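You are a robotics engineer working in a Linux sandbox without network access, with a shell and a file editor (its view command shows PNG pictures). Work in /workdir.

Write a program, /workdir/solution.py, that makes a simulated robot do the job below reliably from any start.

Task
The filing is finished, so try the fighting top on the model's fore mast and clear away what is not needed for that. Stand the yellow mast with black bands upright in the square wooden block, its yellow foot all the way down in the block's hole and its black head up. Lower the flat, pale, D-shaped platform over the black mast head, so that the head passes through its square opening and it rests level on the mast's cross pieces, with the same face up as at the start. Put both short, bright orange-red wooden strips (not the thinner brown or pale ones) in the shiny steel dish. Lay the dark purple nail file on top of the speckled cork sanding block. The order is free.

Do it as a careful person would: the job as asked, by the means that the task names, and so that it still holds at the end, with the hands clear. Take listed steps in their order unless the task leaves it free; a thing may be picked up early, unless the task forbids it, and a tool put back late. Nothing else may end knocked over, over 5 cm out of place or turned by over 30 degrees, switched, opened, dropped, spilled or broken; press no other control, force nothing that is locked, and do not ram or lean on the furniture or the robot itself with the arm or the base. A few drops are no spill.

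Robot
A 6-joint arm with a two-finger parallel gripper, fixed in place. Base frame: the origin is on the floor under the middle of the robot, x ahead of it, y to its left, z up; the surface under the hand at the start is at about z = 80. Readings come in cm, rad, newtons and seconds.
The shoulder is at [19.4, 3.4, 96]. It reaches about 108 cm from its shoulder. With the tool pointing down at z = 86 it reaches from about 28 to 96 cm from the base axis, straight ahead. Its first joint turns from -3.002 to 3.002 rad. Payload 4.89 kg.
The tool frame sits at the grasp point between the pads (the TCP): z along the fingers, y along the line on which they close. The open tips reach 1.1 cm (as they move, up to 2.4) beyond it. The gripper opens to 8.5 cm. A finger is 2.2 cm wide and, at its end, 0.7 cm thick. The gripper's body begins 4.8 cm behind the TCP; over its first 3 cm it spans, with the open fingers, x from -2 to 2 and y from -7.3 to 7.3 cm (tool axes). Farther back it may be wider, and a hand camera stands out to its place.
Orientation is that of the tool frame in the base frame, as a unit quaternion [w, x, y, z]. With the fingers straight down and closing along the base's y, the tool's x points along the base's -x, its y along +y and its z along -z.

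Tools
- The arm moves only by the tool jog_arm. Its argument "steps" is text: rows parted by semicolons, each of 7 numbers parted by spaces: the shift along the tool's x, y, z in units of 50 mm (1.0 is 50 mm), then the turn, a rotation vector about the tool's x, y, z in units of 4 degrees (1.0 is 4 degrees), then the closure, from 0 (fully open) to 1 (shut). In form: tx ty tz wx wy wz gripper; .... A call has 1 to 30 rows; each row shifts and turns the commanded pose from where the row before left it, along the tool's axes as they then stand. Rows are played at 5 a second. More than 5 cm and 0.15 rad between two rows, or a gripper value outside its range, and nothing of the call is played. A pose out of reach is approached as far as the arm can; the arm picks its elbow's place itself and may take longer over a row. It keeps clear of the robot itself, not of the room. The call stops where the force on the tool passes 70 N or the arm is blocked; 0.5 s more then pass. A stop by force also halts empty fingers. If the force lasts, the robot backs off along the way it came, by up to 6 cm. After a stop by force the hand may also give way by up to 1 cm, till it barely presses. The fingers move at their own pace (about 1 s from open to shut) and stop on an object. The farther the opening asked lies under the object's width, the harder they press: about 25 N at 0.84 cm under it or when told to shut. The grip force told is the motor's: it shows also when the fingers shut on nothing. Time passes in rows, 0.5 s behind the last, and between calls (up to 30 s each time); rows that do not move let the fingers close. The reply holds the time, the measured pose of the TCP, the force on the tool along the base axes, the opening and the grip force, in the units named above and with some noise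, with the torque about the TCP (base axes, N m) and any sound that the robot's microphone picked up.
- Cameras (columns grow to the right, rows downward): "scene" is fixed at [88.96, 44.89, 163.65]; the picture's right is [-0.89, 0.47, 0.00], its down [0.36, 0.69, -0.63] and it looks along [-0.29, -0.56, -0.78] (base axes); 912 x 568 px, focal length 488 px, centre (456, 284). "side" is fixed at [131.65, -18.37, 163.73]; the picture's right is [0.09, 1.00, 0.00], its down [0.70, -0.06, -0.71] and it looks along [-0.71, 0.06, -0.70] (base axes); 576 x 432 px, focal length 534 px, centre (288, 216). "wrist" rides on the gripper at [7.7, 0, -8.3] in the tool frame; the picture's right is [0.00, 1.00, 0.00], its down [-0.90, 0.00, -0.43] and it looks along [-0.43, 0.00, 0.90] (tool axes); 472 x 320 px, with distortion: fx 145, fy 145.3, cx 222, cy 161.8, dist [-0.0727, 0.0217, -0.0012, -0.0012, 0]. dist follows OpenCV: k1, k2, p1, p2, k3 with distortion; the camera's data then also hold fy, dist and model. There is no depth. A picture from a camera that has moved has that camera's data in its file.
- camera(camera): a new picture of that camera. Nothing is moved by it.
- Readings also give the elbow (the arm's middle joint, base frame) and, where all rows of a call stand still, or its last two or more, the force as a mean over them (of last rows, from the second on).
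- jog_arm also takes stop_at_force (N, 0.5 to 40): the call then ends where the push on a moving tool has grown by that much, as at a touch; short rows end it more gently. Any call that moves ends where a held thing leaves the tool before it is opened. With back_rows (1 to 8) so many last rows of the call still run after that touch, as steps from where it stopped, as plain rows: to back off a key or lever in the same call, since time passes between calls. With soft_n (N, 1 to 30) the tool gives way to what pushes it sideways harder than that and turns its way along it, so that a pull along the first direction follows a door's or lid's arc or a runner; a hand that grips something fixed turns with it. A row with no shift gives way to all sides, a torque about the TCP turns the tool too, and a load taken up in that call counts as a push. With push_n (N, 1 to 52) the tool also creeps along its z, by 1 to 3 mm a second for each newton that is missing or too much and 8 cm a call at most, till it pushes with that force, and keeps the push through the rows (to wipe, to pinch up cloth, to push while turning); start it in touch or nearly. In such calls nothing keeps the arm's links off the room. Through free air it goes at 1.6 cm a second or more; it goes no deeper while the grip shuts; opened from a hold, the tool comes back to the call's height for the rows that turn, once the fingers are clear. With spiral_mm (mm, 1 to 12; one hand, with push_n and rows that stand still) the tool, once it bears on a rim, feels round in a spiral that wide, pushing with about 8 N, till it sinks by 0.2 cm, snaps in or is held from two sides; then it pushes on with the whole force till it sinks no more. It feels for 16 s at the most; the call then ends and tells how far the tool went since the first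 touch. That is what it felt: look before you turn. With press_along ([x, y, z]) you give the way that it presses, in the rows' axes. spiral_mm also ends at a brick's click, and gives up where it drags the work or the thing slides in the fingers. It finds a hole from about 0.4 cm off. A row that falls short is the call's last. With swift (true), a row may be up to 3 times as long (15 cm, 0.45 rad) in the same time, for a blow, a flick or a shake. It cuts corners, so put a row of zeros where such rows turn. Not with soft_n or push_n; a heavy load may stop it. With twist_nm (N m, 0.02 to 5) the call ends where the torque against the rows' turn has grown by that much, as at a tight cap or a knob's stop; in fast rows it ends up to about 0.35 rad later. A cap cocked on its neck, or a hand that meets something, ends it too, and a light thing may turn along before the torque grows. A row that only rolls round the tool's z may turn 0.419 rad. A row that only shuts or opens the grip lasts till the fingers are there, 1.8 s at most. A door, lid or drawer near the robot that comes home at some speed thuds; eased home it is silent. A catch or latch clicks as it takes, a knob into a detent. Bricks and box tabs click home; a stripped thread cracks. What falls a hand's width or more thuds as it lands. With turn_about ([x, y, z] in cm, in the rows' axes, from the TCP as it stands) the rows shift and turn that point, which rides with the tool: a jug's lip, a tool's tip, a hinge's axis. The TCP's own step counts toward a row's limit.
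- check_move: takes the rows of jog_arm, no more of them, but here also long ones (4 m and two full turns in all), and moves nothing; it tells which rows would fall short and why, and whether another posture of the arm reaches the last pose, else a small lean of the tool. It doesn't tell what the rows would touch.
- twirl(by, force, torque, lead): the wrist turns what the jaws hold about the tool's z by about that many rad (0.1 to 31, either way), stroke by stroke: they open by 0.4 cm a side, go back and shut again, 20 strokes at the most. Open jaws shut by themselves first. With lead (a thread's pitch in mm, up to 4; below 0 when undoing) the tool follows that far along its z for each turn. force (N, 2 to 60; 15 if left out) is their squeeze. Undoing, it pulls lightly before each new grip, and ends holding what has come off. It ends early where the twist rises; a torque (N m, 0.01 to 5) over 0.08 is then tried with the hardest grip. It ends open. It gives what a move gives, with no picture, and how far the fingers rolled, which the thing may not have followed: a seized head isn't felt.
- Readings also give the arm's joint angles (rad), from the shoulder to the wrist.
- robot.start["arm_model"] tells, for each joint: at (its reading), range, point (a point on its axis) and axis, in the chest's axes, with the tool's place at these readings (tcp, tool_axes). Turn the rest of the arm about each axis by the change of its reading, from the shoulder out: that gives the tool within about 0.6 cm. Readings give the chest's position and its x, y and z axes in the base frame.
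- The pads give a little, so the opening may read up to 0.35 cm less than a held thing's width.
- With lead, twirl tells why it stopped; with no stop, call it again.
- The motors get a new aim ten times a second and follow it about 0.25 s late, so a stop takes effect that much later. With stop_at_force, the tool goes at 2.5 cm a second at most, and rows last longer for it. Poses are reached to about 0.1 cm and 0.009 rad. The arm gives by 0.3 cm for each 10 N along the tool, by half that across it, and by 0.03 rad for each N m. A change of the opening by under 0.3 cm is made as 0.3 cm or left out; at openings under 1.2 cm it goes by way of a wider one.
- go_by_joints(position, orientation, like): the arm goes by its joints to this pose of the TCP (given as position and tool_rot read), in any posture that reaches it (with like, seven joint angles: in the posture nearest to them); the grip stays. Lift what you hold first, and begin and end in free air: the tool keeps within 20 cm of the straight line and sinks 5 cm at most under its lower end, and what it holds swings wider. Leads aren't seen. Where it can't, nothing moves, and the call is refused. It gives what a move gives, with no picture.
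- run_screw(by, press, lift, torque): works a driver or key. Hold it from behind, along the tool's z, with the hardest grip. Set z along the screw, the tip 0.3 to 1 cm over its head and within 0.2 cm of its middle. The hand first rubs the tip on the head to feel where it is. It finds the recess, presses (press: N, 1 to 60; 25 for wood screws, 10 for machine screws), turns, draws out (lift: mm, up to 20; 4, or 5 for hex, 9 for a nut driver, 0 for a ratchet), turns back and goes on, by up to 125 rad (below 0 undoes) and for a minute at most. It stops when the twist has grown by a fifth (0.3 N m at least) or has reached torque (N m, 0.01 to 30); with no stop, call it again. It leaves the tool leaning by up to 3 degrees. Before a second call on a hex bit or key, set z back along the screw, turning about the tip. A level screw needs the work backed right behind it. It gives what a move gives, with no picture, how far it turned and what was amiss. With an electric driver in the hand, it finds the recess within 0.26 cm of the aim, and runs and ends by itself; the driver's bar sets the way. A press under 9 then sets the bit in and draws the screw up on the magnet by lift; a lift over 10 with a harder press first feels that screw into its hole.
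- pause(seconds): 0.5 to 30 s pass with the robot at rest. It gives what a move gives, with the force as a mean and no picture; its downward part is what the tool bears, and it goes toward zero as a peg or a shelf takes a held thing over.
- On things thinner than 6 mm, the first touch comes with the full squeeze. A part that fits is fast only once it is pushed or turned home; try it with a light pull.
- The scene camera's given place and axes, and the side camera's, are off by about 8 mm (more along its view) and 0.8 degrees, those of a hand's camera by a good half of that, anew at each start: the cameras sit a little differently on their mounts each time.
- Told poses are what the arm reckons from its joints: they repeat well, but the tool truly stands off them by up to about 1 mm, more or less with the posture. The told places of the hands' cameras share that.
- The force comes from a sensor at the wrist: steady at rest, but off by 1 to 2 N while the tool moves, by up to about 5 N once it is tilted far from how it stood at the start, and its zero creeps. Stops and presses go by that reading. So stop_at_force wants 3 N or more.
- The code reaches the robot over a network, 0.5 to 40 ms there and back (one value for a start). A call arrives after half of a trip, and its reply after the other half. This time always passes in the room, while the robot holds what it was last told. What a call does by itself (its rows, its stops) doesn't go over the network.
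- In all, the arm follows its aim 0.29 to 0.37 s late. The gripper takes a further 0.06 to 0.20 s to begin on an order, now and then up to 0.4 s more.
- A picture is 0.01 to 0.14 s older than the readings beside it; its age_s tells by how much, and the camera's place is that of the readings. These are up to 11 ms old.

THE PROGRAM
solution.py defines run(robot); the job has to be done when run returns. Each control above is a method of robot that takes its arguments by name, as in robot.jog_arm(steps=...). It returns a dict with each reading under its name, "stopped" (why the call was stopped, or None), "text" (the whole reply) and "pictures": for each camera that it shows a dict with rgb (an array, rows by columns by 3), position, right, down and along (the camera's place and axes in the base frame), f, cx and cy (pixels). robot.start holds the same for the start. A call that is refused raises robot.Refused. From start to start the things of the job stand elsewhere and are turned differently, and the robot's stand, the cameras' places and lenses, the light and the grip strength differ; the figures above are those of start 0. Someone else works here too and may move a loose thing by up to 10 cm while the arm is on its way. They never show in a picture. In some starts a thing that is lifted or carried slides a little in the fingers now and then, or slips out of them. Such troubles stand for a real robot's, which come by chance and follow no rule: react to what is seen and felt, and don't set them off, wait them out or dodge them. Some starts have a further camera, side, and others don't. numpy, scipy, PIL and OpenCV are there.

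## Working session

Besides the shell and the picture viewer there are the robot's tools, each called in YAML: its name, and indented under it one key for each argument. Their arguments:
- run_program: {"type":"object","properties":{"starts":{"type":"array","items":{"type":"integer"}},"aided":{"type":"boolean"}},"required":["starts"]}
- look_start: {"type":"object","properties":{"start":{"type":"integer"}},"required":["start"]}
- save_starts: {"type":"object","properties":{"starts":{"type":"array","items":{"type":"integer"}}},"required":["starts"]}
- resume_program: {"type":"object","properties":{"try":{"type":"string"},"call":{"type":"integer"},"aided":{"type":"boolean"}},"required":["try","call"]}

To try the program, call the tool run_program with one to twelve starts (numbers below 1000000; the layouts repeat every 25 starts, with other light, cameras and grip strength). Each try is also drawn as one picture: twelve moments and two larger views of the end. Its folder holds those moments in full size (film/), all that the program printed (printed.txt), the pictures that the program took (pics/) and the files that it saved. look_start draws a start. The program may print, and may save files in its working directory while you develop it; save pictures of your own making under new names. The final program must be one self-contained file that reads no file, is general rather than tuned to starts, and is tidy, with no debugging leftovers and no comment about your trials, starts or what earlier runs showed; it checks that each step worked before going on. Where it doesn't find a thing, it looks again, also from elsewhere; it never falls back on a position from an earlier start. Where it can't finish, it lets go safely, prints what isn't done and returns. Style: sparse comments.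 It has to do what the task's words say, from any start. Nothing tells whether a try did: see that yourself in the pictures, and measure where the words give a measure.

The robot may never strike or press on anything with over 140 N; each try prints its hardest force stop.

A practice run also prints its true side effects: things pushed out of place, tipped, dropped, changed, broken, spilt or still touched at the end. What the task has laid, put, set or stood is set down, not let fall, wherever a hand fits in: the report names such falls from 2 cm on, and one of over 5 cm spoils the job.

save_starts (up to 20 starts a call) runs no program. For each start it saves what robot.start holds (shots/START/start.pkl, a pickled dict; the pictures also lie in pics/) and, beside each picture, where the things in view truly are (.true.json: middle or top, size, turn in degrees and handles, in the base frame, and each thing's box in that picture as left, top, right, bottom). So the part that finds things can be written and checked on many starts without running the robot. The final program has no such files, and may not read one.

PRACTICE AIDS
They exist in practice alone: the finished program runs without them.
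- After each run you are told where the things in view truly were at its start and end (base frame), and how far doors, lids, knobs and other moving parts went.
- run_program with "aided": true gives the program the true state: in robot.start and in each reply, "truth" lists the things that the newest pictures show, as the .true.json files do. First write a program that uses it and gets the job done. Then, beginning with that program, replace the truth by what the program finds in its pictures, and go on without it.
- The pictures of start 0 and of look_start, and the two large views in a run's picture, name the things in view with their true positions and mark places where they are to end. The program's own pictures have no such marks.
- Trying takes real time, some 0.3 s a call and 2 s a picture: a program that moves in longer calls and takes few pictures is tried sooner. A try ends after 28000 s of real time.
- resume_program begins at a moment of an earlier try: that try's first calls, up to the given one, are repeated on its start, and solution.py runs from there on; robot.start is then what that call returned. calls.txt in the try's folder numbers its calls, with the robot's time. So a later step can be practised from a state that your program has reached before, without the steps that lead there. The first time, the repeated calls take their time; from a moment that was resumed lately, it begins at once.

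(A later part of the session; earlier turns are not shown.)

```bash
cd /workdir && ls && wc -l src/*.py && cat src/a_head.py src/b_arm.py
```

```text
__pycache__
aided.py
build.sh
crops.py
data.py
dev.py
e1.py
e2.py
e3.py
e4.py
e5.py
e6.py
ed.py
exlib.py
exp1.py
exp2.py
fix.pkl
fix0.npy
kin0.py
lib.py
lib2.py
mont.py
notable.py
p1.py
p2.py
p3.py
p4.py
p5.py
pics
runs
seg.py
shots
showlog.py
solution.py
src
start0
summ.py
t1.py
t10.py
t11.py
t12.py
t13.py
t14.py
t15.py
t16.py
t17.py
t18.py
t19.py
t2.py
t20.py
t21.py
t22.py
t23.py
t24.py
t25.py
t26.py
t27.py
t28.py
t29.py
t3.py
t30.py
t31.py
t32.py
t33.py
t4.py
t5.py
t6.py
t7.py
t8.py
t9.py
v
vis0.py
  106 src/a_head.py
  233 src/b_arm.py
  416 src/c_see.py
  211 src/d_scout.py
  485 src/e_job.py
 1451 total
"""Clear the strips and the nail file away, stand the fore mast in its block and fit the fighting top.

Lengths are in cm and angles in rad, in the base frame unless a name says otherwise.
"""
import itertools
from collections import namedtuple
from contextlib import suppress

import cv2
import numpy as np
from scipy.ndimage import gaussian_filter, map_coordinates
from scipy.optimize import least_squares
from scipy.spatial.transform import Rotation

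UP = np.array([0.0, 0.0, 1.0])

JAW = 8.5
TIP_REACH = ([0.0, 1.3, 2.6, 4.3, 6.0, 7.3, 8.5], [2.40, 2.41, 2.38, 2.21, 1.87, 1.52, 1.09])
PAD_HALF = 1.1
FINGER = 0.7
CRUISE = 7.5
HOVER = 2.5
ROOM = 3.0
PRELOAD = 0.12

BENCH = 80.0
WOOD = np.array([0.26, -0.33, 5.0])
MAT = (59, 45)
MAT_THICK = 0.3
STRIP = (5.4, 0.5)
FILE = (17.8, 1.9)
TOP = (5.7, 7.4)
CORK = (11.0, 6.2, 3.0)
DISH = (5.15, 2.9)
DISH_FLOOR = 1.0
BLOCK = (7.6, 4.2)
HOLE = (1.18, 3.4)
MAST_LENGTH = 29.5
MAST_RADIUS = 0.54
MAST_BANDS = 6.2 + 2.4 * np.arange(7)
MAST_TREES = 24.2
MAST_GRIP = 7.4
MAST_TILT = np.radians(4.9)
MAST_ANGLE = np.pi / 4


class Trouble(Exception):
    """A step did not work; it may be tried again."""


class Blocked(Trouble):
    """The arm has no clear way to a pose, and has not moved."""


class Missing(Trouble):
    """A thing was not found anywhere."""


class Dropped(Trouble):
    """What was carried left the fingers near a place."""

    def __init__(self, place):
        super().__init__("it slipped out of the fingers")
        self.place = place


def rot(v):
    return cv2.Rodrigues(np.asarray(v, float))[0]


def rotvec(R):
    return Rotation.from_matrix(R).as_rotvec()


def unit(v):
    return np.asarray(v, float) / np.linalg.norm(v)


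def heading(yaw):
    return np.array([np.cos(yaw), np.sin(yaw), 0.0])


def bearing(v):
    return np.arctan2(v[1], v[0])


def wrap(angle, period=2 * np.pi):
    return (angle + period / 2) % period - period / 2


def at_height(p, z):
    return np.array([p[0], p[1], z], float)


def apart(a, b):
    return np.hypot(a[0] - b[0], a[1] - b[1])


def facing(yaw, pitch=0.0):
    """Fingers down with the camera toward yaw, then swung toward the camera's side by pitch."""
    return np.c_[heading(yaw), heading(yaw - np.pi / 2), -UP] @ rot([0, pitch, 0])


def tip_reach(width):
    return float(np.interp(width, *TIP_REACH))


class Model:
    """Kinematics and a capsule outline of the arm."""

    def __init__(self, start):
        model = start["arm_model"]
        origin = np.array(start["chest position"], float)
        self.used = [i for i, axis in enumerate(model["axis"]) if np.linalg.norm(axis) > 0.5]
        self.zero, self.limits, points, self.axes = (
            np.array(model[key], float)[self.used] for key in ("at", "range", "point", "axis"))
        self.points = points + origin
        self.tcp = np.array(model["tcp"], float) + origin
        self.tool = Rotation.from_matrix(np.array(model["tool_axes"], float).T).as_matrix()
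        self.base = self.points[0]

    def forward(self, q):
        R, t, points, axes = np.eye(3), np.zeros(3), [], []
        for point, axis, angle in zip(self.points, self.axes, q - self.zero):
            points.append(R @ point + t)
            axes.append(R @ axis)
            turn = rot(axis * angle)
            t, R = t + R @ (point - turn @ point), R @ turn
        return R @ self.tcp + t, R @ self.tool, np.array(points), np.array(axes)

    def inverse(self, p, R, q):
        """Joint angles for a pose, followed on from q; None where they'd pass a limit."""
        for _ in range(25):
            here, turn, points, axes = self.forward(q)
            error = np.r_[p - here, 30 * cv2.Rodrigues(R @ turn.T)[0].ravel()]
            if error @ error < 4e-4:
                margin = np.array([0.05, 0.05, 0.15, 0.05, 0.05, 0.08])
                inside = np.all(q > self.limits[:, 0] + margin) and np.all(q < self.limits[:, 1] - 0.06)
                return q if inside and abs(np.sin(q[4])) > 0.25 else None
            J = np.r_[np.cross(axes, here - points).T, 30 * axes.T]
            step = np.linalg.solve(J.T @ J + 0.3 * np.eye(6), J.T @ error)
            q = q + step * min(1.0, 0.4 / np.abs(step).max())
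        return None

    def capsules(self, q, width):
        """(end, end, radius) for the arm's links, and for the hand."""
        p, R, P, A = self.forward(q)
        elbow = P[2] + A[1] * ((P[1] - P[2]) @ A[1])
        links = [(P[0] - 18 * UP, P[0], 8.0), (P[0], P[1], 7.0), (P[1], elbow, 5.5), (elbow, P[2], 6.0),
                 (P[2], P[3], 4.0), (P[3] - 1.5 * A[3], P[4], 4.2), (P[4] + 1.5 * A[4], P[4] - 10 * A[4], 4.2)]
        y = width / 2 + 0.6
        hand = [((0, 0, -25.5), (0, 0, -9), 4.2), ((0, 0, -12), (7.7, 0, -9.5), 2.8),
                ((0, -5.2, -5), (0, 5.2, -5), 2.2), ((0, y, -3), (0, y, 1.2), 1.3), ((0, -y, -3), (0, -y, 1.2), 1.3)]
        return links, [(p + R @ a, p + R @ b, r) for a, b, r in hand]


def gap(points, capsules):
    """The least distance between points and capsules."""
    a, b, r = (np.array(part)[:, None] for part in zip(*capsules))
    along = np.clip(((points - a) * (b - a)).sum(-1) / ((b - a) ** 2).sum(-1), 0, 1)
    return (np.linalg.norm(points - a - along[..., None] * (b - a), axis=-1) - r).min()


class Arm:
    """Moves the tool. (p, R) is the commanded pose, (true_p, true_R) the measured one."""

    def __init__(self, robot):
        self.robot = robot
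        self.model = Model(robot.start)
        self.closure = 0.0
        self.load = None
        self.gripped = 0.0
        self.obstacle = None
        self.machines = None
        self.read(robot.start)
        self.p, self.R = self.true_p, self.true_R

    def read(self, reply):
        self.true_p = np.array(reply["position"], float)
        self.true_R = Rotation.from_quat(np.roll(reply["tool_rot"], -1)).as_matrix()
        self.q = np.array(reply["joint angles"], float)[self.model.used]
        self.width = reply["grip_width"]
        self.force = np.array(reply["contact_force"], float)

    def split(self, p, R):
        """A tool orientation as a lean and a yaw; the yaw is counted so that the wrist stays in range."""
        axis = np.cross(-UP, R[:, 2])
        lean = axis * np.arccos(np.clip(-R[2, 2], -1, 1)) / max(np.linalg.norm(axis), 1e-9)
        out = p - 24 * R[:, 2] - self.model.base
        middle = bearing(out) - np.arcsin(min(1, 13.3 / np.hypot(*out[:2]))) + np.pi
        return lean, middle + wrap(bearing(rot(-lean) @ R[:, 0]) - middle)

    def line(self, start, end, step=4.0, ease=False):
        """Poses from start (left out) to end."""
        (lean0, yaw0), (lean1, yaw1) = self.split(*start), self.split(*end)
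        turn = np.hypot(np.linalg.norm(lean1 - lean0), yaw1 - yaw0)
        count = max(1, int(np.ceil(max(np.linalg.norm(end[0] - start[0]) / step, turn / 0.12))))
        shares = np.ones(count)
        if ease and count > 1:
            shares = np.r_[0.35, 0.7, np.ones(count - 2), 0.7, 0.35]
        return [(start[0] + t * (end[0] - start[0]), rot(lean0 + t * (lean1 - lean0)) @ facing(yaw0 + t * (yaw1 - yaw0)))
                for t in np.cumsum(shares) / shares.sum()]

    def posture(self, p, R):
        out = p - self.model.base
        q1 = bearing(out) - np.arcsin(min(1, 13.3 / np.hypot(*out[:2])))
        return self.model.inverse(p, R, np.array([q1, 0.4, 1.6, 2.0, np.pi / 2, q1 + np.pi - self.split(p, R)[1]]))

    def room(self, p, R, q=None, obstacle=None):
        """How far arm, hand and load keep from each other, the machines and the standing mast; -inf out of reach."""
        q = self.posture(p, R) if q is None else q
        if q is None:
            return -np.inf
        obstacle = self.obstacle if obstacle is None else obstacle
        links, hand = self.model.capsules(q, JAW)
        room = gap(np.array([hand[1][1], p]), links[:5]) - 3
        if self.load is not None:
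            load = p + self.load.points @ R.T
            room = min(room, gap(load, links))
            hand += [(point, point + 0.01, 0.5) for point in load]
        return min([room] + [gap(points, links + hand) - 0.5 for points in (obstacle, self.machines) if points is not None])

    def hang(self, R):
        """How far the hand and its load reach below the TCP."""
        points = [(PAD_HALF, 0, 2.4), (-PAD_HALF, 0, 2.4), (10.5, 0, -7.5)]
        points = np.array(points if self.load is None else points + list(self.load.points))
        return -(points @ R[2]).min()

    def within_reach(self, p, R):
        inward = unit(at_height(self.model.base - p, 0))
        spots = (p + inward * shift for shift in (0, 1, 2, 3.5, 5, 7, 10, 14, 18, -2, -4))
        return next((spot for spot in spots if self.posture(spot, R) is not None), p)

    def routes(self, p, R):
        """Ways to a pose as lists of corners: up, across and down, the low ones first."""
        start = (self.p, self.R)
        low = BENCH + CRUISE + max(self.hang(turn) for _, turn in [start] + self.line(start, (p, R), 50))
        heights = [low, low + 8, low + 16]
        if self.obstacle is not None:
            heights.append(low - BENCH - CRUISE + self.obstacle[:, 2].max() + 4)
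        for swing, height in itertools.product((0, 0.35, -0.35), heights):
            if swing and self.obstacle is None:
                return
            corners = []
            for spot, turn in (start, (p, R)):
                raised = at_height(spot, max(spot[2], height))
                if spot[2] < low - 3:
                    corners.append((at_height(spot, spot[2] + 2.5), turn))
                corners.append((self.within_reach(raised, turn), turn))
                if spot is p and spot[2] < low - 3:
                    corners[-2:] = corners[:-3:-1]
                if spot is not p and swing:
                    aside = self.model.base + rot(swing * UP) @ (at_height(raised, height) - self.model.base)
                    corners.append((self.within_reach(aside, turn), turn))
            yield corners + [(p, R)]

    def travel(self, p, R):
        """Go to a pose by the first way on which everything keeps clear."""
        best, most = None, -np.inf
        wanted = min(ROOM, self.room(self.p, self.R, self.q) - 0.2, self.room(p, R) - 0.2)
        for corners in self.routes(p, R):
            poses, q, room = [], self.q, np.inf
            for corner in corners:
                last = poses[-1] if poses else (self.p, self.R)
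                if np.linalg.norm(corner[0] - last[0]) > 0.01 or np.abs(corner[1] - last[1]).max() > 1e-3:
                    poses += self.line(last, corner, ease=True)
            for pose in poses:
                q = self.model.inverse(*pose, q)
                room = -np.inf if q is None else min(room, self.room(*pose, q))
                if room <= most:
                    break
            if room > most:
                best, most = poses, room
            if most >= wanted:
                break
        if best is None or most < min(1.0, wanted):
            raise Blocked("no clear way for the arm")
        self.play(best + [(p, R)])

    def reach(self, poses):
        """Go to the first of the poses that has room and a clear way; returns its number."""
        for number, (p, R) in enumerate(poses):
            if self.room(p, R) >= ROOM:
                with suppress(Blocked):
                    self.travel(p, R)
                    return number
        raise Blocked("no room for the arm")

    def play(self, poses, guard=None):
        """Run through the poses, one a row. Returns True where the guard ended it at a touch."""
        for first in range(0, len(poses), 30):
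            part, rows, (p, R) = poses[first:first + 30], [], (self.p, self.R)
            for next_p, next_R in part:
                row = np.r_[R.T @ (next_p - p) / 5, np.degrees(rotvec(R.T @ next_R)) / 4, self.closure]
                rows.append(" ".join(f"{value:.6f}" for value in row))
                p, R = next_p, next_R
            options = {"stop_at_force": guard} if guard else {}
            reply = self.robot.jog_arm(steps="; ".join(rows), **options)
            self.read(reply)
            why = reply["stopped"]
            emptied = "left the tool" in (why or "")
            lost = self.load is not None and (emptied or self.width < 0.55 * self.gripped)
            if why and guard and "as was asked" in why and not lost:
                way = unit(p - self.p)
                self.p, self.R = self.p + way * ((self.true_p - self.p) @ way), R
                return True
            astray = np.linalg.norm(self.true_p - p) > 0.4 or np.linalg.norm(rotvec(R.T @ self.true_R)) > 0.02
            settled = first + 30 >= len(poses) and np.linalg.norm(self.force) < 4
            self.p, self.R = (self.true_p, self.true_R) if why or (astray and settled) else (p, R)
            if lost:
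                self.load = None
                row = np.argmin([np.linalg.norm(spot - self.true_p) for spot, _ in part])
                raise Dropped(part[max(row - 2, 0)][0])
            if emptied:
                return self.move(*poses[-1], guard=guard)
            if why or np.linalg.norm(self.force) > 15:
                raise Trouble(f"the arm met something ({why})")
        return False

    def move(self, p, R=None, step=3.0, guard=None):
        """A straight move."""
        end = (np.asarray(p, float), self.R if R is None else R)
        return self.play(self.line((self.p, self.R), end, step, ease=not guard) + [end], guard)

    def lower(self, z, guard=3.0, slow=0.8):
        """Go straight down to z, gently over the last part. Returns True at a touch."""
        if self.p[2] > z + slow + 0.2 and self.move(at_height(self.p, z + slow), step=0.4, guard=guard + 1):
            return True
        return self.move(at_height(self.p, z), step=0.1, guard=guard)

    def open_to(self, width):
        self.closure = float(np.clip(1 - width / JAW, 0, 1))
        self.load = None
        self.play([(self.p, self.R)])

    def shut(self):
        self.closure = 1.0
        self.play([(self.p, self.R)] * 2)
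```

```bash
cd /workdir && cat src/c_see.py
```

```text
def ramp(x, zero, one):
    return np.clip((x - zero) / (one - zero), 0, 1)


def band(x, low, high, soft):
    return ramp(x, low - soft, low) * ramp(x, high + soft, high)


def blur(image, sigma):
    return cv2.GaussianBlur(image, (0, 0), sigma)


def speckle(light):
    """Fine contrast that has no direction, unlike wood grain and edges."""
    light = blur(light, 0.6)
    gx, gy = (cv2.Sobel(light - blur(light, 2.0), cv2.CV_32F, dx, 1 - dx) / 8 for dx in (1, 0))
    xx, yy, xy = (blur(product, 2.0) for product in (gx * gx, gy * gy, gx * gy))
    return np.sqrt(np.maximum((xx + yy) / 2 - np.hypot((xx - yy) / 2, xy), 0))


def ridges(image, size, shape=cv2.MORPH_ELLIPSE):
    """How far what is narrower than size, in pixels, stands out from its surroundings."""
    return cv2.morphologyEx(blur(image, 0.8), cv2.MORPH_TOPHAT, cv2.getStructuringElement(shape, (size, size)))


def pinkness(view):
    """Hardly changed by shade and glare; made up for where red is clipped and where the mat's green bleeds in."""
    bleed = ramp(blur(view.cue("green"), 2.5), 0, 0.15) * ramp(view.blue, 0.05, 0.1)
    return view.red + view.blue + np.maximum(0.12 * ramp(view.rgb[..., 0], 248, 254), 0.07 * bleed)


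# How well each pixel fits a material, 0 to 1. Colours are log ratios, counted from the bench's wood.
CUES = {
    "wood": lambda v: band(v.red, -0.05, 0.09, 0.05) * band(v.blue, -0.08, 0.05, 0.04) * ramp(v.light, -1.2, -0.9),
    "green": lambda v: ramp(v.red, -0.28, -0.42) * ramp(v.blue, 0.34, 0.27),
    "bare": lambda v: np.maximum(v.cue("wood"), v.cue("green")),
    "red": lambda v: ramp(v.red, 0.08, 0.27) * band(v.blue, -0.08, 0.16, 0.08),
    "purple": lambda v: ramp(np.minimum(v.red + 0.25, v.blue - 0.33), 0.04, 0.14),
    "yellow": lambda v: ramp(v.blue, -0.05, -0.14) * band(v.red, -0.08, 0.09, 0.06),
    "pale": lambda v: (band(pinkness(v), 0.088, 0.25, 0.04) * band(v.blue, 0.04, 0.18, 0.04) * ramp(v.light, -1.1, -0.8)
                       * ramp(ridges(pinkness(v), 35, cv2.MORPH_RECT), 0.025, 0.058)),
    "streak": lambda v: ramp(ridges(v.red + v.blue, 17), 0.025, 0.06) * ramp(v.red + v.blue, -0.08, 0.0),
    "steel": lambda v: np.maximum(band(v.blue, 0.14, 0.31, 0.07) * band(v.red, -0.25, -0.07, 0.07),
                                  ramp(v.rgb.min(-1), 215, 235)),
    "dark": lambda v: ramp(v.light, -0.5, -1.2),
    "black": lambda v: ramp(v.light, -0.25, -0.55) * ramp(v.blue, 0.08, 0.2) * ramp(v.red, -0.44, -0.34),
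    "cork": lambda v: (ramp(speckle(v.light), 0.003, 0.009) * band(blur(v.blue, 1.5), -0.13, -0.045, 0.04)
                       * band(blur(v.red, 1.5), -0.02, 0.08, 0.04)),
}


class View:
    """A picture and its camera. fix corrects the camera's told place and axes, in its own frame."""

    def __init__(self, picture, fix=np.zeros(6), wood=WOOD, hand=None):
        self.rgb = np.asarray(picture["rgb"], np.float32)
        self.told_p = np.array(picture["position"], float)
        self.told_R = Rotation.from_matrix(np.c_[picture["right"], picture["down"], picture["along"]]).as_matrix()
        self.focal = np.array([picture["f"], picture.get("fy", picture["f"])])
        self.middle = np.array([picture["cx"], picture["cy"]]) - 0.5
        self.dist = np.array(picture.get("dist", np.zeros(5)), float)
        self.hand = hand
        self.develop(fix, wood)

    def place(self, fix):
        self.p, self.R = self.told_p + self.told_R @ fix[:3], self.told_R @ rot(fix[3:])

    def develop(self, fix, wood):
        self.place(fix)
        self.wood = wood
        red, green, blue = cv2.split(np.log(self.rgb + 8))
        self.red, self.blue = blur(red - green, 0.6) - float(wood[0]), blur(blue - green, 0.6) - float(wood[1])
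        self.light = green - float(wood[2])
        self.cues = {}
        self.clear = np.pad(np.ones(np.subtract(green.shape, 4), np.float32), 2)
        if self.hand is not None:
            self.mask_hand(*self.hand)

    def mask_hand(self, p, R, width):
        tip, y = tip_reach(width), width / 2
        joint = min(y + 3.0, 6.9)
        parts = ([(1.15, y, tip), (1.15, y + 0.8, tip), (1.3, y, tip - 4.0), (1.3, y + 1.7, tip - 3.4)],
                 [(1.5, y, tip - 4.0), (1.6, joint - 1.4, tip - 3.7), (1.6, joint + 0.4, tip - 5.6),
                  (2.0, 0.6, -8.5), (2.0, 5.5, -8.5)],
                 [(1.4, -3.2, -4.8), (1.4, 3.2, -4.8), (2.0, -3.2, -8.0), (2.0, 3.2, -8.0)])
        for part, side in itertools.product(parts, (1, -1)):
            self.hide(p + np.concatenate([np.multiply(part, (front, side, 1)) for front in (1, -1)]) @ R.T)

    def hide(self, corners, margin=1):
        hull = cv2.convexHull(np.round(self.pixel(corners)).astype(np.int32))
        cv2.fillConvexPoly(self.clear, hull, 0)
        cv2.polylines(self.clear, [hull], True, 0, 2 * margin)

    def cue(self, name):
        if name not in self.cues:
            how, _, rest = name.partition(" ")
            image = CUES[name](self) if not rest else 1 - self.cue(rest) if how == "not" else blur(self.cue(rest), 1.3)
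            self.cues[name] = image.astype(np.float32)
        return self.cues[name]

    def distort(self, x, y):
        k1, k2, p1, p2, k3 = self.dist
        r = x * x + y * y
        gain = 1 + r * (k1 + r * (k2 + r * k3))
        return x * gain + 2 * p1 * x * y + p2 * (r + 2 * x * x), y * gain + p1 * (r + 2 * y * y) + 2 * p2 * x * y

    def pixel(self, points):
        q = (points - self.p) @ self.R
        flat = np.clip(q[..., :2] / np.maximum(q[..., 2:], 1e-3), -3, 3)
        return np.stack(self.distort(flat[..., 0], flat[..., 1]), -1) * self.focal + self.middle

    def on_plane(self, pixels, z):
        wanted = (pixels - self.middle) / self.focal
        flat = wanted.copy()
        for _ in range(12):
            flat += 0.9 * (wanted - np.stack(self.distort(flat[..., 0], flat[..., 1]), -1))
        rays = np.concatenate([flat, np.ones_like(flat[..., :1])], -1) @ self.R.T
        return self.p + rays * (z - self.p[2]) / rays[..., 2:]

    def sample(self, image, points):
        """The image's values at points in the room, and whether the camera sees those points."""
        where = np.moveaxis(self.pixel(points), -1, 0)[::-1]
        return map_coordinates(image, where, order=1), map_coordinates(self.clear, where, order=0)


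def grid(centre, half, pitch, yaw=0.0):
    """Points on a level plane, as rows (y) by columns (x)."""
    x, y = (pitch * np.arange(-round(h / pitch), round(h / pitch) + 1) for h in np.broadcast_to(half, 2))
    return centre + x[None, :, None] * heading(yaw) + y[:, None, None] * heading(yaw + np.pi / 2)


def chart(views, cue, points, unseen=0.0):
    """A cue at the points, taken mostly from the nearest camera that sees each."""
    total, weights = 1e-9 * unseen, 1e-9
    for view in views:
        value, seen = view.sample(view.cue(cue), points)
        weight = seen * (30 / np.linalg.norm(points - view.p, axis=-1)) ** 6
        total, weights = total + weight * value, weights + weight
    return (total / weights).astype(np.float32)


def patch(x0, x1, y0, y1, nx, ny, z=0.0):
    return np.array([(x, y, z) for x in np.linspace(x0, x1, nx) for y in np.linspace(y0, y1, ny)])


def arc(radius, count=32, start=0.0, span=2 * np.pi):
    return np.array([radius * heading(start + span * k / count) for k in range(count)])


def bar(cue, length, width, inset, outset):
    """A rectangle of one material with something else on each of its sides."""
    x, y, count = length / 2, width / 2, int(2 * length)
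    left, middle, right = np.array_split(patch(inset - x, x - inset, inset - y, y - inset, count, 2 + int(width)), 3)
    sides = [patch(inset - x, x - inset, s * (y + outset), s * (y + outset), count, 1) for s in (1, -1)]
    ends = [patch(s * (x + outset), s * (x + outset + 0.4), -y / 2, y / 2, 2, 4) for s in (1, -1)]
    return [(cue, points) for points in (middle, left, right)] + [("not " + cue, points) for points in sides + ends]


def top_outline(grow):
    """The platform's edge: straight toward +x, rounded toward -x."""
    x, y = TOP[0] / 2 + grow, TOP[1] / 2 + grow
    angles = np.linspace(-1.45, 1.45, 22)
    bow = np.c_[-0.3 - (x - 0.3) * np.cos(angles) ** 0.6, y * np.sign(angles) * np.abs(np.sin(angles)) ** 0.8, 0 * angles]
    return np.concatenate([bow, patch(0, x - 0.3, -y, y, 5, 2), patch(x, x, -y, y, 1, 14)])


def top_opening(grow):
    x, y = 1.42 + grow, 1.55 + grow
    return np.concatenate([patch(-x, x, -y, y, 6, 2), patch(-x, x, 0.8, 1.2, 2, 2), patch(-x, x, -1.2, -0.8, 2, 2)]) + (0.07, 0, 0)


def along_mast(stations, across, tilt=MAST_TILT):
    """Points on a lying mast, counted from its foot, in a frame at its grip with x toward the foot."""
    return np.array([((MAST_GRIP - s) * np.cos(tilt), y, (s - MAST_GRIP) * np.sin(tilt))
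                     for s in stations for y in across])


class Shape:
    """Materials expected at points of a thing's own frame, whose origin is rise above what it lies on."""

    def __init__(self, rise, period, pitch, parts, enough, middle=0.0):
        self.rise, self.period, self.pitch, self.parts, self.enough = rise, period, pitch, parts, enough
        self.radius = max(np.linalg.norm(points, axis=1).max() for _, points in parts)
        self.span = np.abs(np.concatenate([points for _, points in parts]))[:, :2].max(0)
        self.middle = middle
        self.level_parts = [(cue, points) for cue, points in parts if abs(points[:, 2].mean()) < 1]

    def rate(self, view, poses, z, how="", unseen=0.5):
        """For each pose (x, y, yaw), how well each part matches."""
        cos, sin = np.cos(poses[:, 2:]), np.sin(poses[:, 2:])
        marks = []
        for cue, points in self.parts:
            x, y, up = points.T
            room = np.stack(np.broadcast_arrays(poses[:, :1] + cos * x - sin * y, poses[:, 1:2] + sin * x + cos * y, z + up), -1)
            value, seen = view.sample(view.cue(how + cue), room)
            marks.append(((value * seen).sum(1) + unseen * 0.04 * len(points)) / (seen.sum(1) + 0.04 * len(points)))
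        return np.array(marks)

    def refine(self, view, rough, unseen=0.3):
        """The best fit near a rough one; parts out of sight score as unseen."""
        pose, z = np.array([*rough.p[:2], rough.yaw]), rough.p[2]
        moves = np.array(list(itertools.product((0, -1, 1), repeat=3))) * (1, 1, bool(self.period) / self.radius)
        for step in np.repeat((0.3, 0.15, 0.07, 0.03), 4):
            poses = pose + step * moves
            pose = poses[self.blend(self.rate(view, poses, z, "soft "), self.parts).argmax()]
        return Thing(np.array([pose[0], pose[1], z]), pose[2], self.rate(view, pose[None], z, "", unseen).min())

    @staticmethod
    def blend(marks, parts):
        return np.exp(np.average(np.log(marks + 0.05), 0, [len(points) ** 0.5 for _, points in parts]))

    def search(self, views, centre, reach, z, count, allowed=lambda points: True):
        """The best few poses within reach of a centre, as Things."""
        rim = int(self.radius / self.pitch) + 2
        points = grid(at_height(centre, z), reach + rim * self.pitch, self.pitch)
        charts = {cue: chart(views, cue, points, 0.4) for cue in {cue for cue, _ in self.level_parts}}
        cue, own = self.parts[0]
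        spread = max(self.pitch, np.linalg.norm(own, axis=1).min()) / self.pitch
        near = cv2.dilate(np.uint8(charts[cue] > 0.3), np.ones((2 * int(spread) + 1,) * 2))
        rows, columns = np.nonzero(near * allowed(points) * (np.linalg.norm(points - at_height(centre, z), axis=-1) < reach))
        flat = rows * points.shape[1] + columns
        best, yaws = np.zeros(len(flat)), np.zeros(len(flat))
        for yaw in np.arange(0, self.period or 1e-3, 2 * self.pitch / self.radius):
            marks, live = [], np.arange(len(flat))
            for cue, own in self.level_parts:
                shifts = np.round(own @ rot(yaw * UP).T / self.pitch).astype(int) @ (1, points.shape[1], 0)
                marks.append(charts[cue].ravel()[flat[live, None] + shifts].mean(1))
                keep = marks[-1] > 0.2
                marks, live = [mark[keep] for mark in marks], live[keep]
            if len(live):
                score = np.sqrt(self.blend(np.array(marks), self.level_parts) * np.min(marks, 0))
                better = score > best[live]
                best[live[better]], yaws[live[better]] = score[better], yaw
        spots, found = points[rows, columns], []
        while len(found) < count and best.any():
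            k = best.argmax()
            found.append(Thing(spots[k], yaws[k], best[k]))
            best[self.covers(found[-1], spots)] = 0
        return found

    def covers(self, thing, points):
        return np.all(np.abs((points - thing.p) @ rot(thing.yaw * UP))[..., :2] < self.span, -1)

    def settle(self, view, rough, unseen=0.3):
        """The best fit near a rough one, or near its half turn."""
        turned = Thing(rough.p + 2 * self.middle * heading(rough.yaw), rough.yaw + np.pi, 0)
        fits = [self.refine(view, thing, unseen) for thing in ([rough, turned] if self.period > np.pi else [rough])]
        return max(fits, key=lambda fit: fit.score)

    def find(self, view, centre, reach, z, count=3, unseen=0.3):
        """The sure matches in one picture, the best first."""
        fits = [self.settle(view, rough, unseen) for rough in self.search([view], centre, reach, z, count)]
        sure = []
        for fit in sorted(fits, key=lambda fit: -fit.score):
            if fit.score > self.enough and not any(self.covers(other, fit.p) for other in sure):
                sure.append(fit)
        return sure


Thing = namedtuple("Thing", "p yaw score")

SHAPES = {
    "strip": Shape(0.2, np.pi, 0.2, bar("red", *STRIP, 0.19, 0.26), 0.6),
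    "fallen strip": Shape(0.25, np.pi, 0.2, bar("streak", STRIP[0], 0.4, 0.15, 0.5), 0.7),
    "file": Shape(0.2, np.pi, 0.35, bar("purple", *FILE, 0.35, 0.2), 0.62),
    "laid file": Shape(CORK[2] + 0.2, np.pi, 0.35, bar("purple", *FILE, 0.35, 0.2)
                       + [("cork", np.concatenate([patch(-3, 3, s * 1.8, s * 2.4, 9, 3) for s in (1, -1)]))], 0.55),
    "cork": Shape(CORK[2], np.pi, 0.5, bar("cork", *CORK[:2], 0.25, 0.8), 0.62),
    "top": Shape(0.2, 2 * np.pi, 0.3, [
        ("pale", top_outline(-0.25)), ("pale", top_opening(0.25)),
        ("not pale", top_opening(-0.25)), ("not pale", top_outline(0.25))], 0.6),
    "dish": Shape(DISH[1], 0, 0.4, [("steel", np.concatenate([arc(3.6, 20), arc(2.3, 12), arc(1.0, 6)]))]
                  + [("steel", arc(DISH[0] - 0.4, 10, k * np.pi / 4, np.pi / 2)) for k in range(8)]
                  + [("not steel", arc(DISH[0] + 0.45, 48)), ("bare", arc(DISH[0] + 1.2))], 0.64),
    "block": Shape(BLOCK[1], 0, 0.2, [("dark", arc(0.35, 8))] + [
        ("wood", np.concatenate([arc(r, 5, k * np.pi / 2, np.pi / 2) for r in (1.3, 2.2, 3.2)])) for k in range(4)], 0.7),
    "mast": Shape(MAST_RADIUS + MAST_GRIP * np.sin(MAST_TILT), 2 * np.pi, 0.35, [
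        ("yellow", along_mast(np.r_[0.4, 1.4, 2.6, MAST_BANDS[0] + 1.2 + 2.4 * np.arange(-1, 7)], (-0.3, 0.3))),
        ("not yellow", along_mast(np.arange(1, 22, 1.5), (-0.85, 0.85))),
        ("not yellow", along_mast((-0.5, -0.8), (-0.3, 0.3))),
        ("black", along_mast(np.arange(26.6, 29, 0.4), (-0.15, 0.15)))], 0.62, MAST_GRIP - MAST_TREES / 2),
    "head": Shape(BLOCK[1] - HOLE[1] + MAST_LENGTH - 0.5, 0, 0.15, [
        ("black", arc(0.3, 8)), ("not black", arc(0.85, 16)), ("not black", arc(1.4, 16))], 0.8),
}


def find_mat(views, centre):
    """The rectangle of the mat's size that holds the most green; its y axis points toward the centre."""
    best = Thing(centre, 0.0, 0.0)
    for yaw in np.radians(np.arange(0, 180, 2)):
        points = grid(at_height(centre, BENCH + MAT_THICK), 130, 1.0, yaw)
        share = cv2.blur(chart(views, "green", points, 0.3), MAT)
        if share.max() > best.score:
            best = Thing(points.reshape(-1, 3)[share.argmax()], yaw, share.max())
    return best._replace(yaw=best.yaw + np.pi * ((centre - best.p) @ heading(best.yaw + np.pi / 2) < 0))


def patch_shifts(first, second, half, slack, least):
    """Where square patches of one chart lie in another: (row, column) and shift (x, y), in cells."""
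    (a, a_seen), (b, b_seen) = first, second
    rim = half + slack
    for row, column in itertools.product(range(rim, len(a) - rim, half), repeat=2):
        small, large = (np.s_[row - r:row + r + 1, column - r:column + r + 1] for r in (half, rim))
        if not (a_seen[small].all() and b_seen[small].all()):
            continue
        match = cv2.matchTemplate(b[large], a[small], cv2.TM_CCOEFF_NORMED)
        _, peak, _, (x, y) = cv2.minMaxLoc(match)
        if peak < least or not (0 < x < 2 * slack and 0 < y < 2 * slack):
            continue
        m = match[y - 1:y + 2, x - 1:x + 2]
        skew = (m[0, 2] + m[2, 0] - m[0, 0] - m[2, 2]) / 4
        curve = np.array([[2 * peak - m[1, 0] - m[1, 2], skew], [skew, 2 * peak - m[0, 1] - m[2, 1]]])
        flat, sharp = np.linalg.eigvalsh(curve)
        if flat > 0.2 * sharp:
            slope = np.array([m[1, 2] - m[1, 0], m[2, 1] - m[0, 1]]) / 2
            yield (row, column), np.subtract((x, y), slack) + np.linalg.solve(curve, slope)


def calibrate(views, centre):
    """The hand camera's error of place and aim, from making its pictures of the mat agree; and the misfit left."""
    fix, misfit = np.zeros(6), np.inf
    for lines, half, slack, pitch in ((0, 4, 2.0, 0.2), (0, 3, 0.8, 0.1), (1, 2, 0.35, 0.07), (1, 2, 0.25, 0.07)):
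        points, charts = grid(centre, 24, pitch), []
        for view in views:
            view.develop(fix, view.wood)
            view.clear = cv2.erode(view.clear, np.ones((7, 7) if fix.any() else (21, 21)))
            image, seen = view.sample(view.light - blur(view.light, 3) if lines else view.red, points)
            seen = (seen > 0) & (np.linalg.norm(points - view.p, axis=-1) < (30 if lines else 45))
            if lines:
                seen &= view.sample(blur(view.red, 1), points)[0] < -0.33
            charts.append((image, seen))
        pairs = []
        for i, j in itertools.combinations(range(len(views)), 2):
            found = list(patch_shifts(charts[i], charts[j], int(half / pitch), int(slack / pitch), 0.5 if lines else 0.8))
            if found:
                here = np.array([points[cell] for cell, _ in found])
                there = here + pitch * np.array([(*shift, 0) for _, shift in found])
                pairs.append((views[i], views[i].pixel(here), views[j], views[j].pixel(there)))
        if sum(len(pair[1]) for pair in pairs) < 12:
            return fix, np.inf

        def errors(trial):
            for view in views:
                view.place(trial)
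            gaps = [(a.on_plane(at_a, centre[2]) - b.on_plane(at_b, centre[2]))[:, :2].ravel() for a, at_a, b, at_b in pairs]
            return np.concatenate(gaps + [0.05 * trial[:3], 3 * trial[3:]])

        fit = least_squares(errors, fix, loss="soft_l1", f_scale=0.04 if lines else 0.1, x_scale=[1] * 3 + [0.02] * 3)
        fix, misfit = fit.x, np.median(np.abs(fit.fun))
    return fix, misfit


def edge(view, points, normal, low, high, rising=True):
    """How far along the normal from a row of points the picture steps from dark to bright, and by how much."""
    offsets = np.arange(low - 0.25, high + 0.25, 0.01)
    where = np.moveaxis(view.pixel(points + offsets[:, None, None] * normal), -1, 0)[::-1]
    profile = map_coordinates(view.rgb[..., 1], where, order=3).mean(1)
    slope = gaussian_filter(profile, 4, order=1) * (1 if rising else -1)
    peak = 25 + slope[25:-25].argmax()
    near = np.s_[peak - 25:peak + 26]
    weight = np.maximum(slope[near] - 0.35 * slope[peak], 1e-9)
    return np.average(offsets[near], weights=weight), slope[near].sum() / profile[near].max()


def row(middle, way, half, count=9):
    return middle + np.linspace(-half, half, count)[:, None] * way


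def square_block(view, block):
    """The block with its yaw, from its clearest top edge, and with the middle of its hole, from the hole's edges."""
    yaws = np.radians(np.arange(0, 360, 1.5))
    sides = np.array([row(block.p + BLOCK[0] / 2 * heading(yaw), heading(yaw + np.pi / 2), 3.2, 17) for yaw in yaws])
    out = np.array([heading(yaw) for yaw in yaws])[:, None]
    step = view.sample(view.light, sides - 0.25 * out)[0] - view.sample(view.light, sides + 0.25 * out)[0]
    contrast = (np.abs(step.mean(1)) - step.std(1) / 2).clip(0).reshape(4, -1)
    best = contrast.sum(0).argmax()
    side = contrast[:, best].argmax() * contrast.shape[1] + best
    yaw, rising = yaws[side], step[side].mean() < 0
    for _ in range(2):
        out, along = heading(yaw), heading(yaw + np.pi / 2)
        right, left = (edge(view, row(block.p + BLOCK[0] / 2 * out + s * along, along, 1.2), out, -0.4, 0.4, rising)[0]
                       for s in (-2.0, 2.0))
        yaw += np.arctan2(right - left, 4.0)
    p = block.p
    for way in [heading(yaw + k * np.pi / 2) for k in (0, 1, 0, 1)]:
        ahead, behind = (edge(view, row(p, np.cross(UP, way), 0.3), s * way, 0.25, 0.95)[0] for s in (1, -1))
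        p = p + way * (ahead - behind) / 2
    return Thing(p, yaw, block.score)


def band_shift(view, foot, axis, bands=MAST_BANDS):
    """How far the mast's black bands stand toward the head from where they are expected, and how clear they are."""
    shifts = np.arange(-1.15, 1.15, 0.02)
    side = unit(np.cross(axis, view.p - foot))
    front = foot + MAST_RADIUS * np.cross(side, axis)
    stations = shifts[:, None, None, None] + np.reshape(bands, (-1, 1, 1)) + np.array([-0.4, 0, 0.4])[:, None]
    light = view.sample(view.light, front + stations[..., None] * axis + np.array([-0.15, 0.15])[:, None] * side)[0].mean(-1)
    depth = (np.minimum(light[..., 0], light[..., 2]) - light[..., 1]).clip(-0.1, 0.6).mean(1)
    depth = gaussian_filter(depth, 3)
    return shifts[depth.argmax()], depth.max()


def foot_on_block(view, guess, yaw, limit):
    """The middle of the mast's foot as it stands on the block, less than limit ahead of the guess."""
    ahead, left = heading(yaw), heading(yaw + np.pi / 2)
    foot = guess + ahead * edge(view, row(guess + MAST_RADIUS * ahead, left, 0.25), ahead, -2.6, limit)[0]
    for reach in (0.45, 0.25):
        face = row(foot + MAST_RADIUS * ahead + 1.2 * UP, UP, 0.5)
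        (plus, _), (minus, _) = (edge(view, face, s * left, MAST_RADIUS - reach, MAST_RADIUS + reach) for s in (1, -1))
        foot = foot + left * (plus - minus) / 2
    front, contrast = edge(view, row(foot + MAST_RADIUS * ahead, left, 0.3), ahead, -0.3, 0.3)
    if contrast < 0.15 or not 0.9 < plus + minus < 1.45:
        raise Trouble("the mast's foot can't be made out")
    return foot + front * ahead
```

```bash
cd /workdir && cat src/d_scout.py
```

```text
NAMES = {"strip": "orange strip", "file": "nail file", "top": "platform", "cork": "sanding block",
         "dish": "dish", "block": "wooden block", "mast": "mast"}

# Looks over the bench: along the mat, toward the robot, height, turn and pitch of the hand.
BENCH_LOOKS = ((36, 28, 22, 0, 0.25), (0, 26, 22, 0, 0.25), (-36, 26, 22, 0, 0.25), (-18, 2, 18, 0, 0), (8, -2, 18, 0, 0))
CLOSE_LOOKS = ([(along, 30, 15, 0, 0) for along in (46, 23, 0, -23, -46)]
               + [(along * way, toward, 14, 0, 0) for toward, way in ((8, 1), (-10, -1)) for along in (-22, 0, 22)])
MAT_LOOKS = ((0, 8, 13, -np.pi / 2, 0), (0, 8, 13, np.pi / 2, 0), (0, 8, 16, 0, 0.35))

# Room left for the machines at the back of the bench, beyond the mat's ends: along, toward the robot, height.
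MACHINES = (((-56, -45), (-20, 3), (3, 25)), ((-76, -64), (4, 22), (3, 14)), ((41, 56), (-20, 5), (3, 17)))


def kind(name):
    return name.split()[-1]


def outline(length, width):
    return patch(-length / 2, length / 2, -width / 2, width / 2, 2 + int(length / 4), 2)


OUTLINES = {
    "strip": outline(*STRIP),
    "file": outline(*FILE),
    "top": outline(*TOP),
    "mast": along_mast(np.linspace(0, MAST_LENGTH, 12), [0]),
    "upright": np.outer(np.linspace(0, MAST_LENGTH, 12), UP),
}


class Load:
    """A held thing, with its origin and axes in the tool frame."""

    def __init__(self, name, origin, axes):
        self.name, self.origin, self.axes = name, origin, axes
        self.points = origin + OUTLINES[name] @ axes.T

    def pose(self, p, yaw):
        """The tool's pose that holds the thing level at p."""
        R = rot(yaw * UP) @ self.axes.T
        return p - R @ self.origin, R


class Scout:
    """Finds things with the hand camera."""

    def __init__(self, arm):
        self.arm = arm
        self.fix, self.wood = np.zeros(6), WOOD
        self.mat = None
        self.views, self.first_views, self.known = [], [], {}

    def shoot(self):
        arm = self.arm
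        picture = arm.robot.camera(camera="wrist")["pictures"]["wrist"]
        view = View(picture, self.fix, self.wood, (arm.true_p, arm.true_R, arm.width))
        if arm.load and arm.load.name in ("strip", "file", "top"):
            self.follow_load(view)
            view.hide(arm.true_p + arm.load.points @ arm.true_R.T, 6)
        return view

    def follow_load(self, view):
        """See whether a flat thing has shifted in the fingers."""
        arm, load = self.arm, self.arm.load
        axes = arm.true_R @ load.axes
        if axes[2, 2] > 0.998:
            shape = SHAPES[load.name]
            fit = shape.refine(view, Thing(arm.true_p + arm.true_R @ load.origin, bearing(axes[:, 0]), 0), 0.9)
            if fit.score > shape.enough:
                origin = arm.true_R.T @ (fit.p - arm.true_p)
                arm.load = Load(load.name, origin * (1, 0, 1), load.axes)

    def from_mat(self, p):
        return ((p - self.mat.p) @ rot(self.mat.yaw * UP))[..., :2]

    def on_mat(self, p, margin=0.0):
        return np.all(np.abs(self.from_mat(p)) < np.divide(MAT, 2) + margin, -1)

    def in_work_area(self, p):
        """On or near the mat, or on the bench before it."""
        along, toward = np.moveaxis(self.from_mat(p), -1, 0)
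        return self.on_mat(p, 11) | ((8 < toward) & (toward < 58) & (np.abs(along) < np.where(toward > 24, 75, 62)))

    def surface(self, name, p):
        """The height of what a thing would lie on at p."""
        if kind(name) in ("strip", "file", "top"):
            for under, radius, height in (("dish", 3.5, DISH_FLOOR), ("block", 3.8, BLOCK[1]), ("cork", 4.0, CORK[2])):
                if under in self.known and apart(p, self.known[under].p) < radius:
                    return BENCH + height
        return BENCH + MAT_THICK * self.on_mat(p)

    def rest(self, name, thing):
        return thing._replace(p=at_height(thing.p, self.surface(name, thing.p) + SHAPES[name].rise))

    def sweep(self, looks):
        views = []
        for along, toward, height, turn, pitch in looks:
            spot = self.mat.p + rot(self.mat.yaw * UP) @ (along, toward, height)
            R = facing(self.mat.yaw + np.pi / 2 + turn, pitch)
            with suppress(Blocked):
                self.arm.reach((self.arm.within_reach(spot + rise * UP, R), R) for rise in (0, 8, 16))
                views.append(self.shoot())
        return views

    def get_bearings(self):
        """Find the mat, look over the bench and calibrate the hand camera's place and colours."""
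        arm, base = self.arm, self.arm.model.base
        views = [View(picture) for name, picture in arm.robot.start["pictures"].items() if name != "wrist"]
        self.mat = find_mat(views, base)
        for swing in (-0.3, 0.3, -0.9, 0.9):
            if self.mat.score < 0.5:
                arm.travel(at_height(base + 55 * heading(swing), BENCH + 30), facing(swing + np.pi, 0.4))
                views.append(self.shoot())
                self.mat = find_mat(views, base)
        if self.mat.score < 0.4:
            raise Missing("the cutting mat was not found")
        boxes = [list(itertools.product(*(np.linspace(*span, 5) for span in box))) for box in MACHINES]
        arm.machines = self.mat.p + np.concatenate(boxes) @ rot(self.mat.yaw * UP).T
        self.views = self.sweep(BENCH_LOOKS)
        for shift in (0, -10, 10):
            self.views += self.sweep([(along + shift, *rest) for along, *rest in MAT_LOOKS])
            close = [view for view in self.views if self.on_mat(view.p)]
            self.fix, misfit = calibrate(close, self.mat.p + 4 * heading(self.mat.yaw + np.pi / 2))
            if misfit < 0.025:
                break
        border = grid(at_height(self.mat.p, BENCH) + 33 * heading(self.mat.yaw + np.pi / 2), (35, 6), 0.5, self.mat.yaw)
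        samples = []
        for view in self.views:
            view.develop(self.fix, np.zeros(3))
            (red, seen), (blue, _), (light, _) = (view.sample(image, border) for image in (view.red, view.blue, view.light))
            samples.append(np.stack([red, blue, light], -1)[seen > 0])
        self.wood = np.median(np.concatenate(samples), 0)
        for view in self.views:
            view.develop(self.fix, self.wood)
        self.first_views = self.views

    def leads(self, name):
        """Where the pictures of the whole bench suggest a thing, the likeliest first."""
        shape, fits, leads = SHAPES[name], [], []
        middle = self.mat.p + 15 * heading(self.mat.yaw + np.pi / 2)
        for rough in shape.search(self.views, middle, 75, BENCH + shape.rise, 10, self.in_work_area):
            nearest = sorted(self.views, key=lambda view: apart(view.p, rough.p))[:3]
            fits += [shape.settle(view, self.rest(name, rough)) for view in nearest]
        for fit in sorted(fits, key=lambda fit: -fit.score):
            if fit.score > 0.25 and all(apart(fit.p, lead.p) > 6 for lead in leads):
                leads.append(fit)
        return leads

    def look_at(self, name, thing):
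        """A picture from a hand's length away; a long thing runs across it where there is room for that."""
        arm, shape = self.arm, SHAPES[name]
        p = thing.p + 1.5 * shape.middle * heading(thing.yaw)
        yaw = bearing(arm.model.base - p)
        if shape.period and shape.radius > 5:
            yaw += wrap(thing.yaw + np.pi / 2 - yaw, np.pi)
        if arm.closure and not arm.load:
            arm.open_to(JAW)
        options = itertools.product((0, 0.35, -0.3, 0.7), (11, 18), (0, 0.8, -0.8, 1.6, -1.6))
        turns = ((facing(yaw + turn, pitch), distance) for pitch, distance, turn in options)
        arm.reach((p - distance * R[:, 2], R) for R, distance in turns)
        return self.shoot()

    def inspect(self, name, lead, wanted):
        """Look closely near a lead, and again where it shows off-centre or in part. Returns the thing and its picture."""
        shape = SHAPES[name]
        for _ in range(3):
            lead = self.rest(name, lead)
            view = self.look_at(name, lead)
            glimpses = shape.find(view, lead.p, 14, lead.p[2], 4, shape.enough + 0.05)
            fits = [shape.refine(view, self.rest(name, fit)) for fit in glimpses if wanted(fit) and self.in_work_area(fit.p)]
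            if not fits:
                return None
            lead, last = max(fits, key=lambda fit: fit.score - 0.01 * apart(fit.p, lead.p)), lead
            if lead.score > shape.enough and apart(lead.p, last.p) < 4:
                self.known[name] = lead
                return lead, view
        return None

    def hunches(self, name, wanted):
        """Where to look for a thing: where it was last, then where old, new and closer pictures suggest."""
        if name in self.known and wanted(self.known[name]):
            yield self.known[name]
        for looks, count in (((), 2), (BENCH_LOOKS, 3), (CLOSE_LOOKS, 4)):
            self.views = self.sweep(looks) or self.views
            yield from itertools.islice(filter(wanted, self.leads(name)), count)

    def locate(self, name, wanted=lambda thing: True):
        """A thing and a close picture of it."""
        for lead in self.hunches(name, wanted):
            with suppress(Blocked):
                if found := self.inspect(name, lead, wanted):
                    return found
        raise Missing(f"the {NAMES[kind(name)]} was not found")

    def confirm(self, name, thing):
        """The thing as seen from here, provided that it is still in its place."""
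        fit = SHAPES[name].refine(self.shoot(), thing, 0.9)
        if fit.score < 0.45 or apart(fit.p, thing.p) > 1.2:
            raise Trouble(f"the {NAMES[kind(name)]} is not where it was")
        return fit

    def free_spots(self, size, yaw):
        """Places where a rectangle lies wholly on bare mat or bench, the nearest to the hand first."""
        points = grid(self.mat.p, 55, 0.5, yaw)
        bare = np.uint8(blur(chart(self.views, "bare", points), 1.0) > 0.7)
        along, toward = np.moveaxis(self.from_mat(points), -1, 0)
        bare[(np.abs(along) > MAT[0] / 2 + 5) | (toward > MAT[1] / 2 + 20) | (toward < -MAT[1] / 2)] = 0
        free = cv2.erode(bare, np.ones((int(2 * size[1]), int(2 * size[0]))))
        return sorted(points[::3, ::3][free[::3, ::3] > 0], key=lambda p: apart(p, self.arm.p))
```

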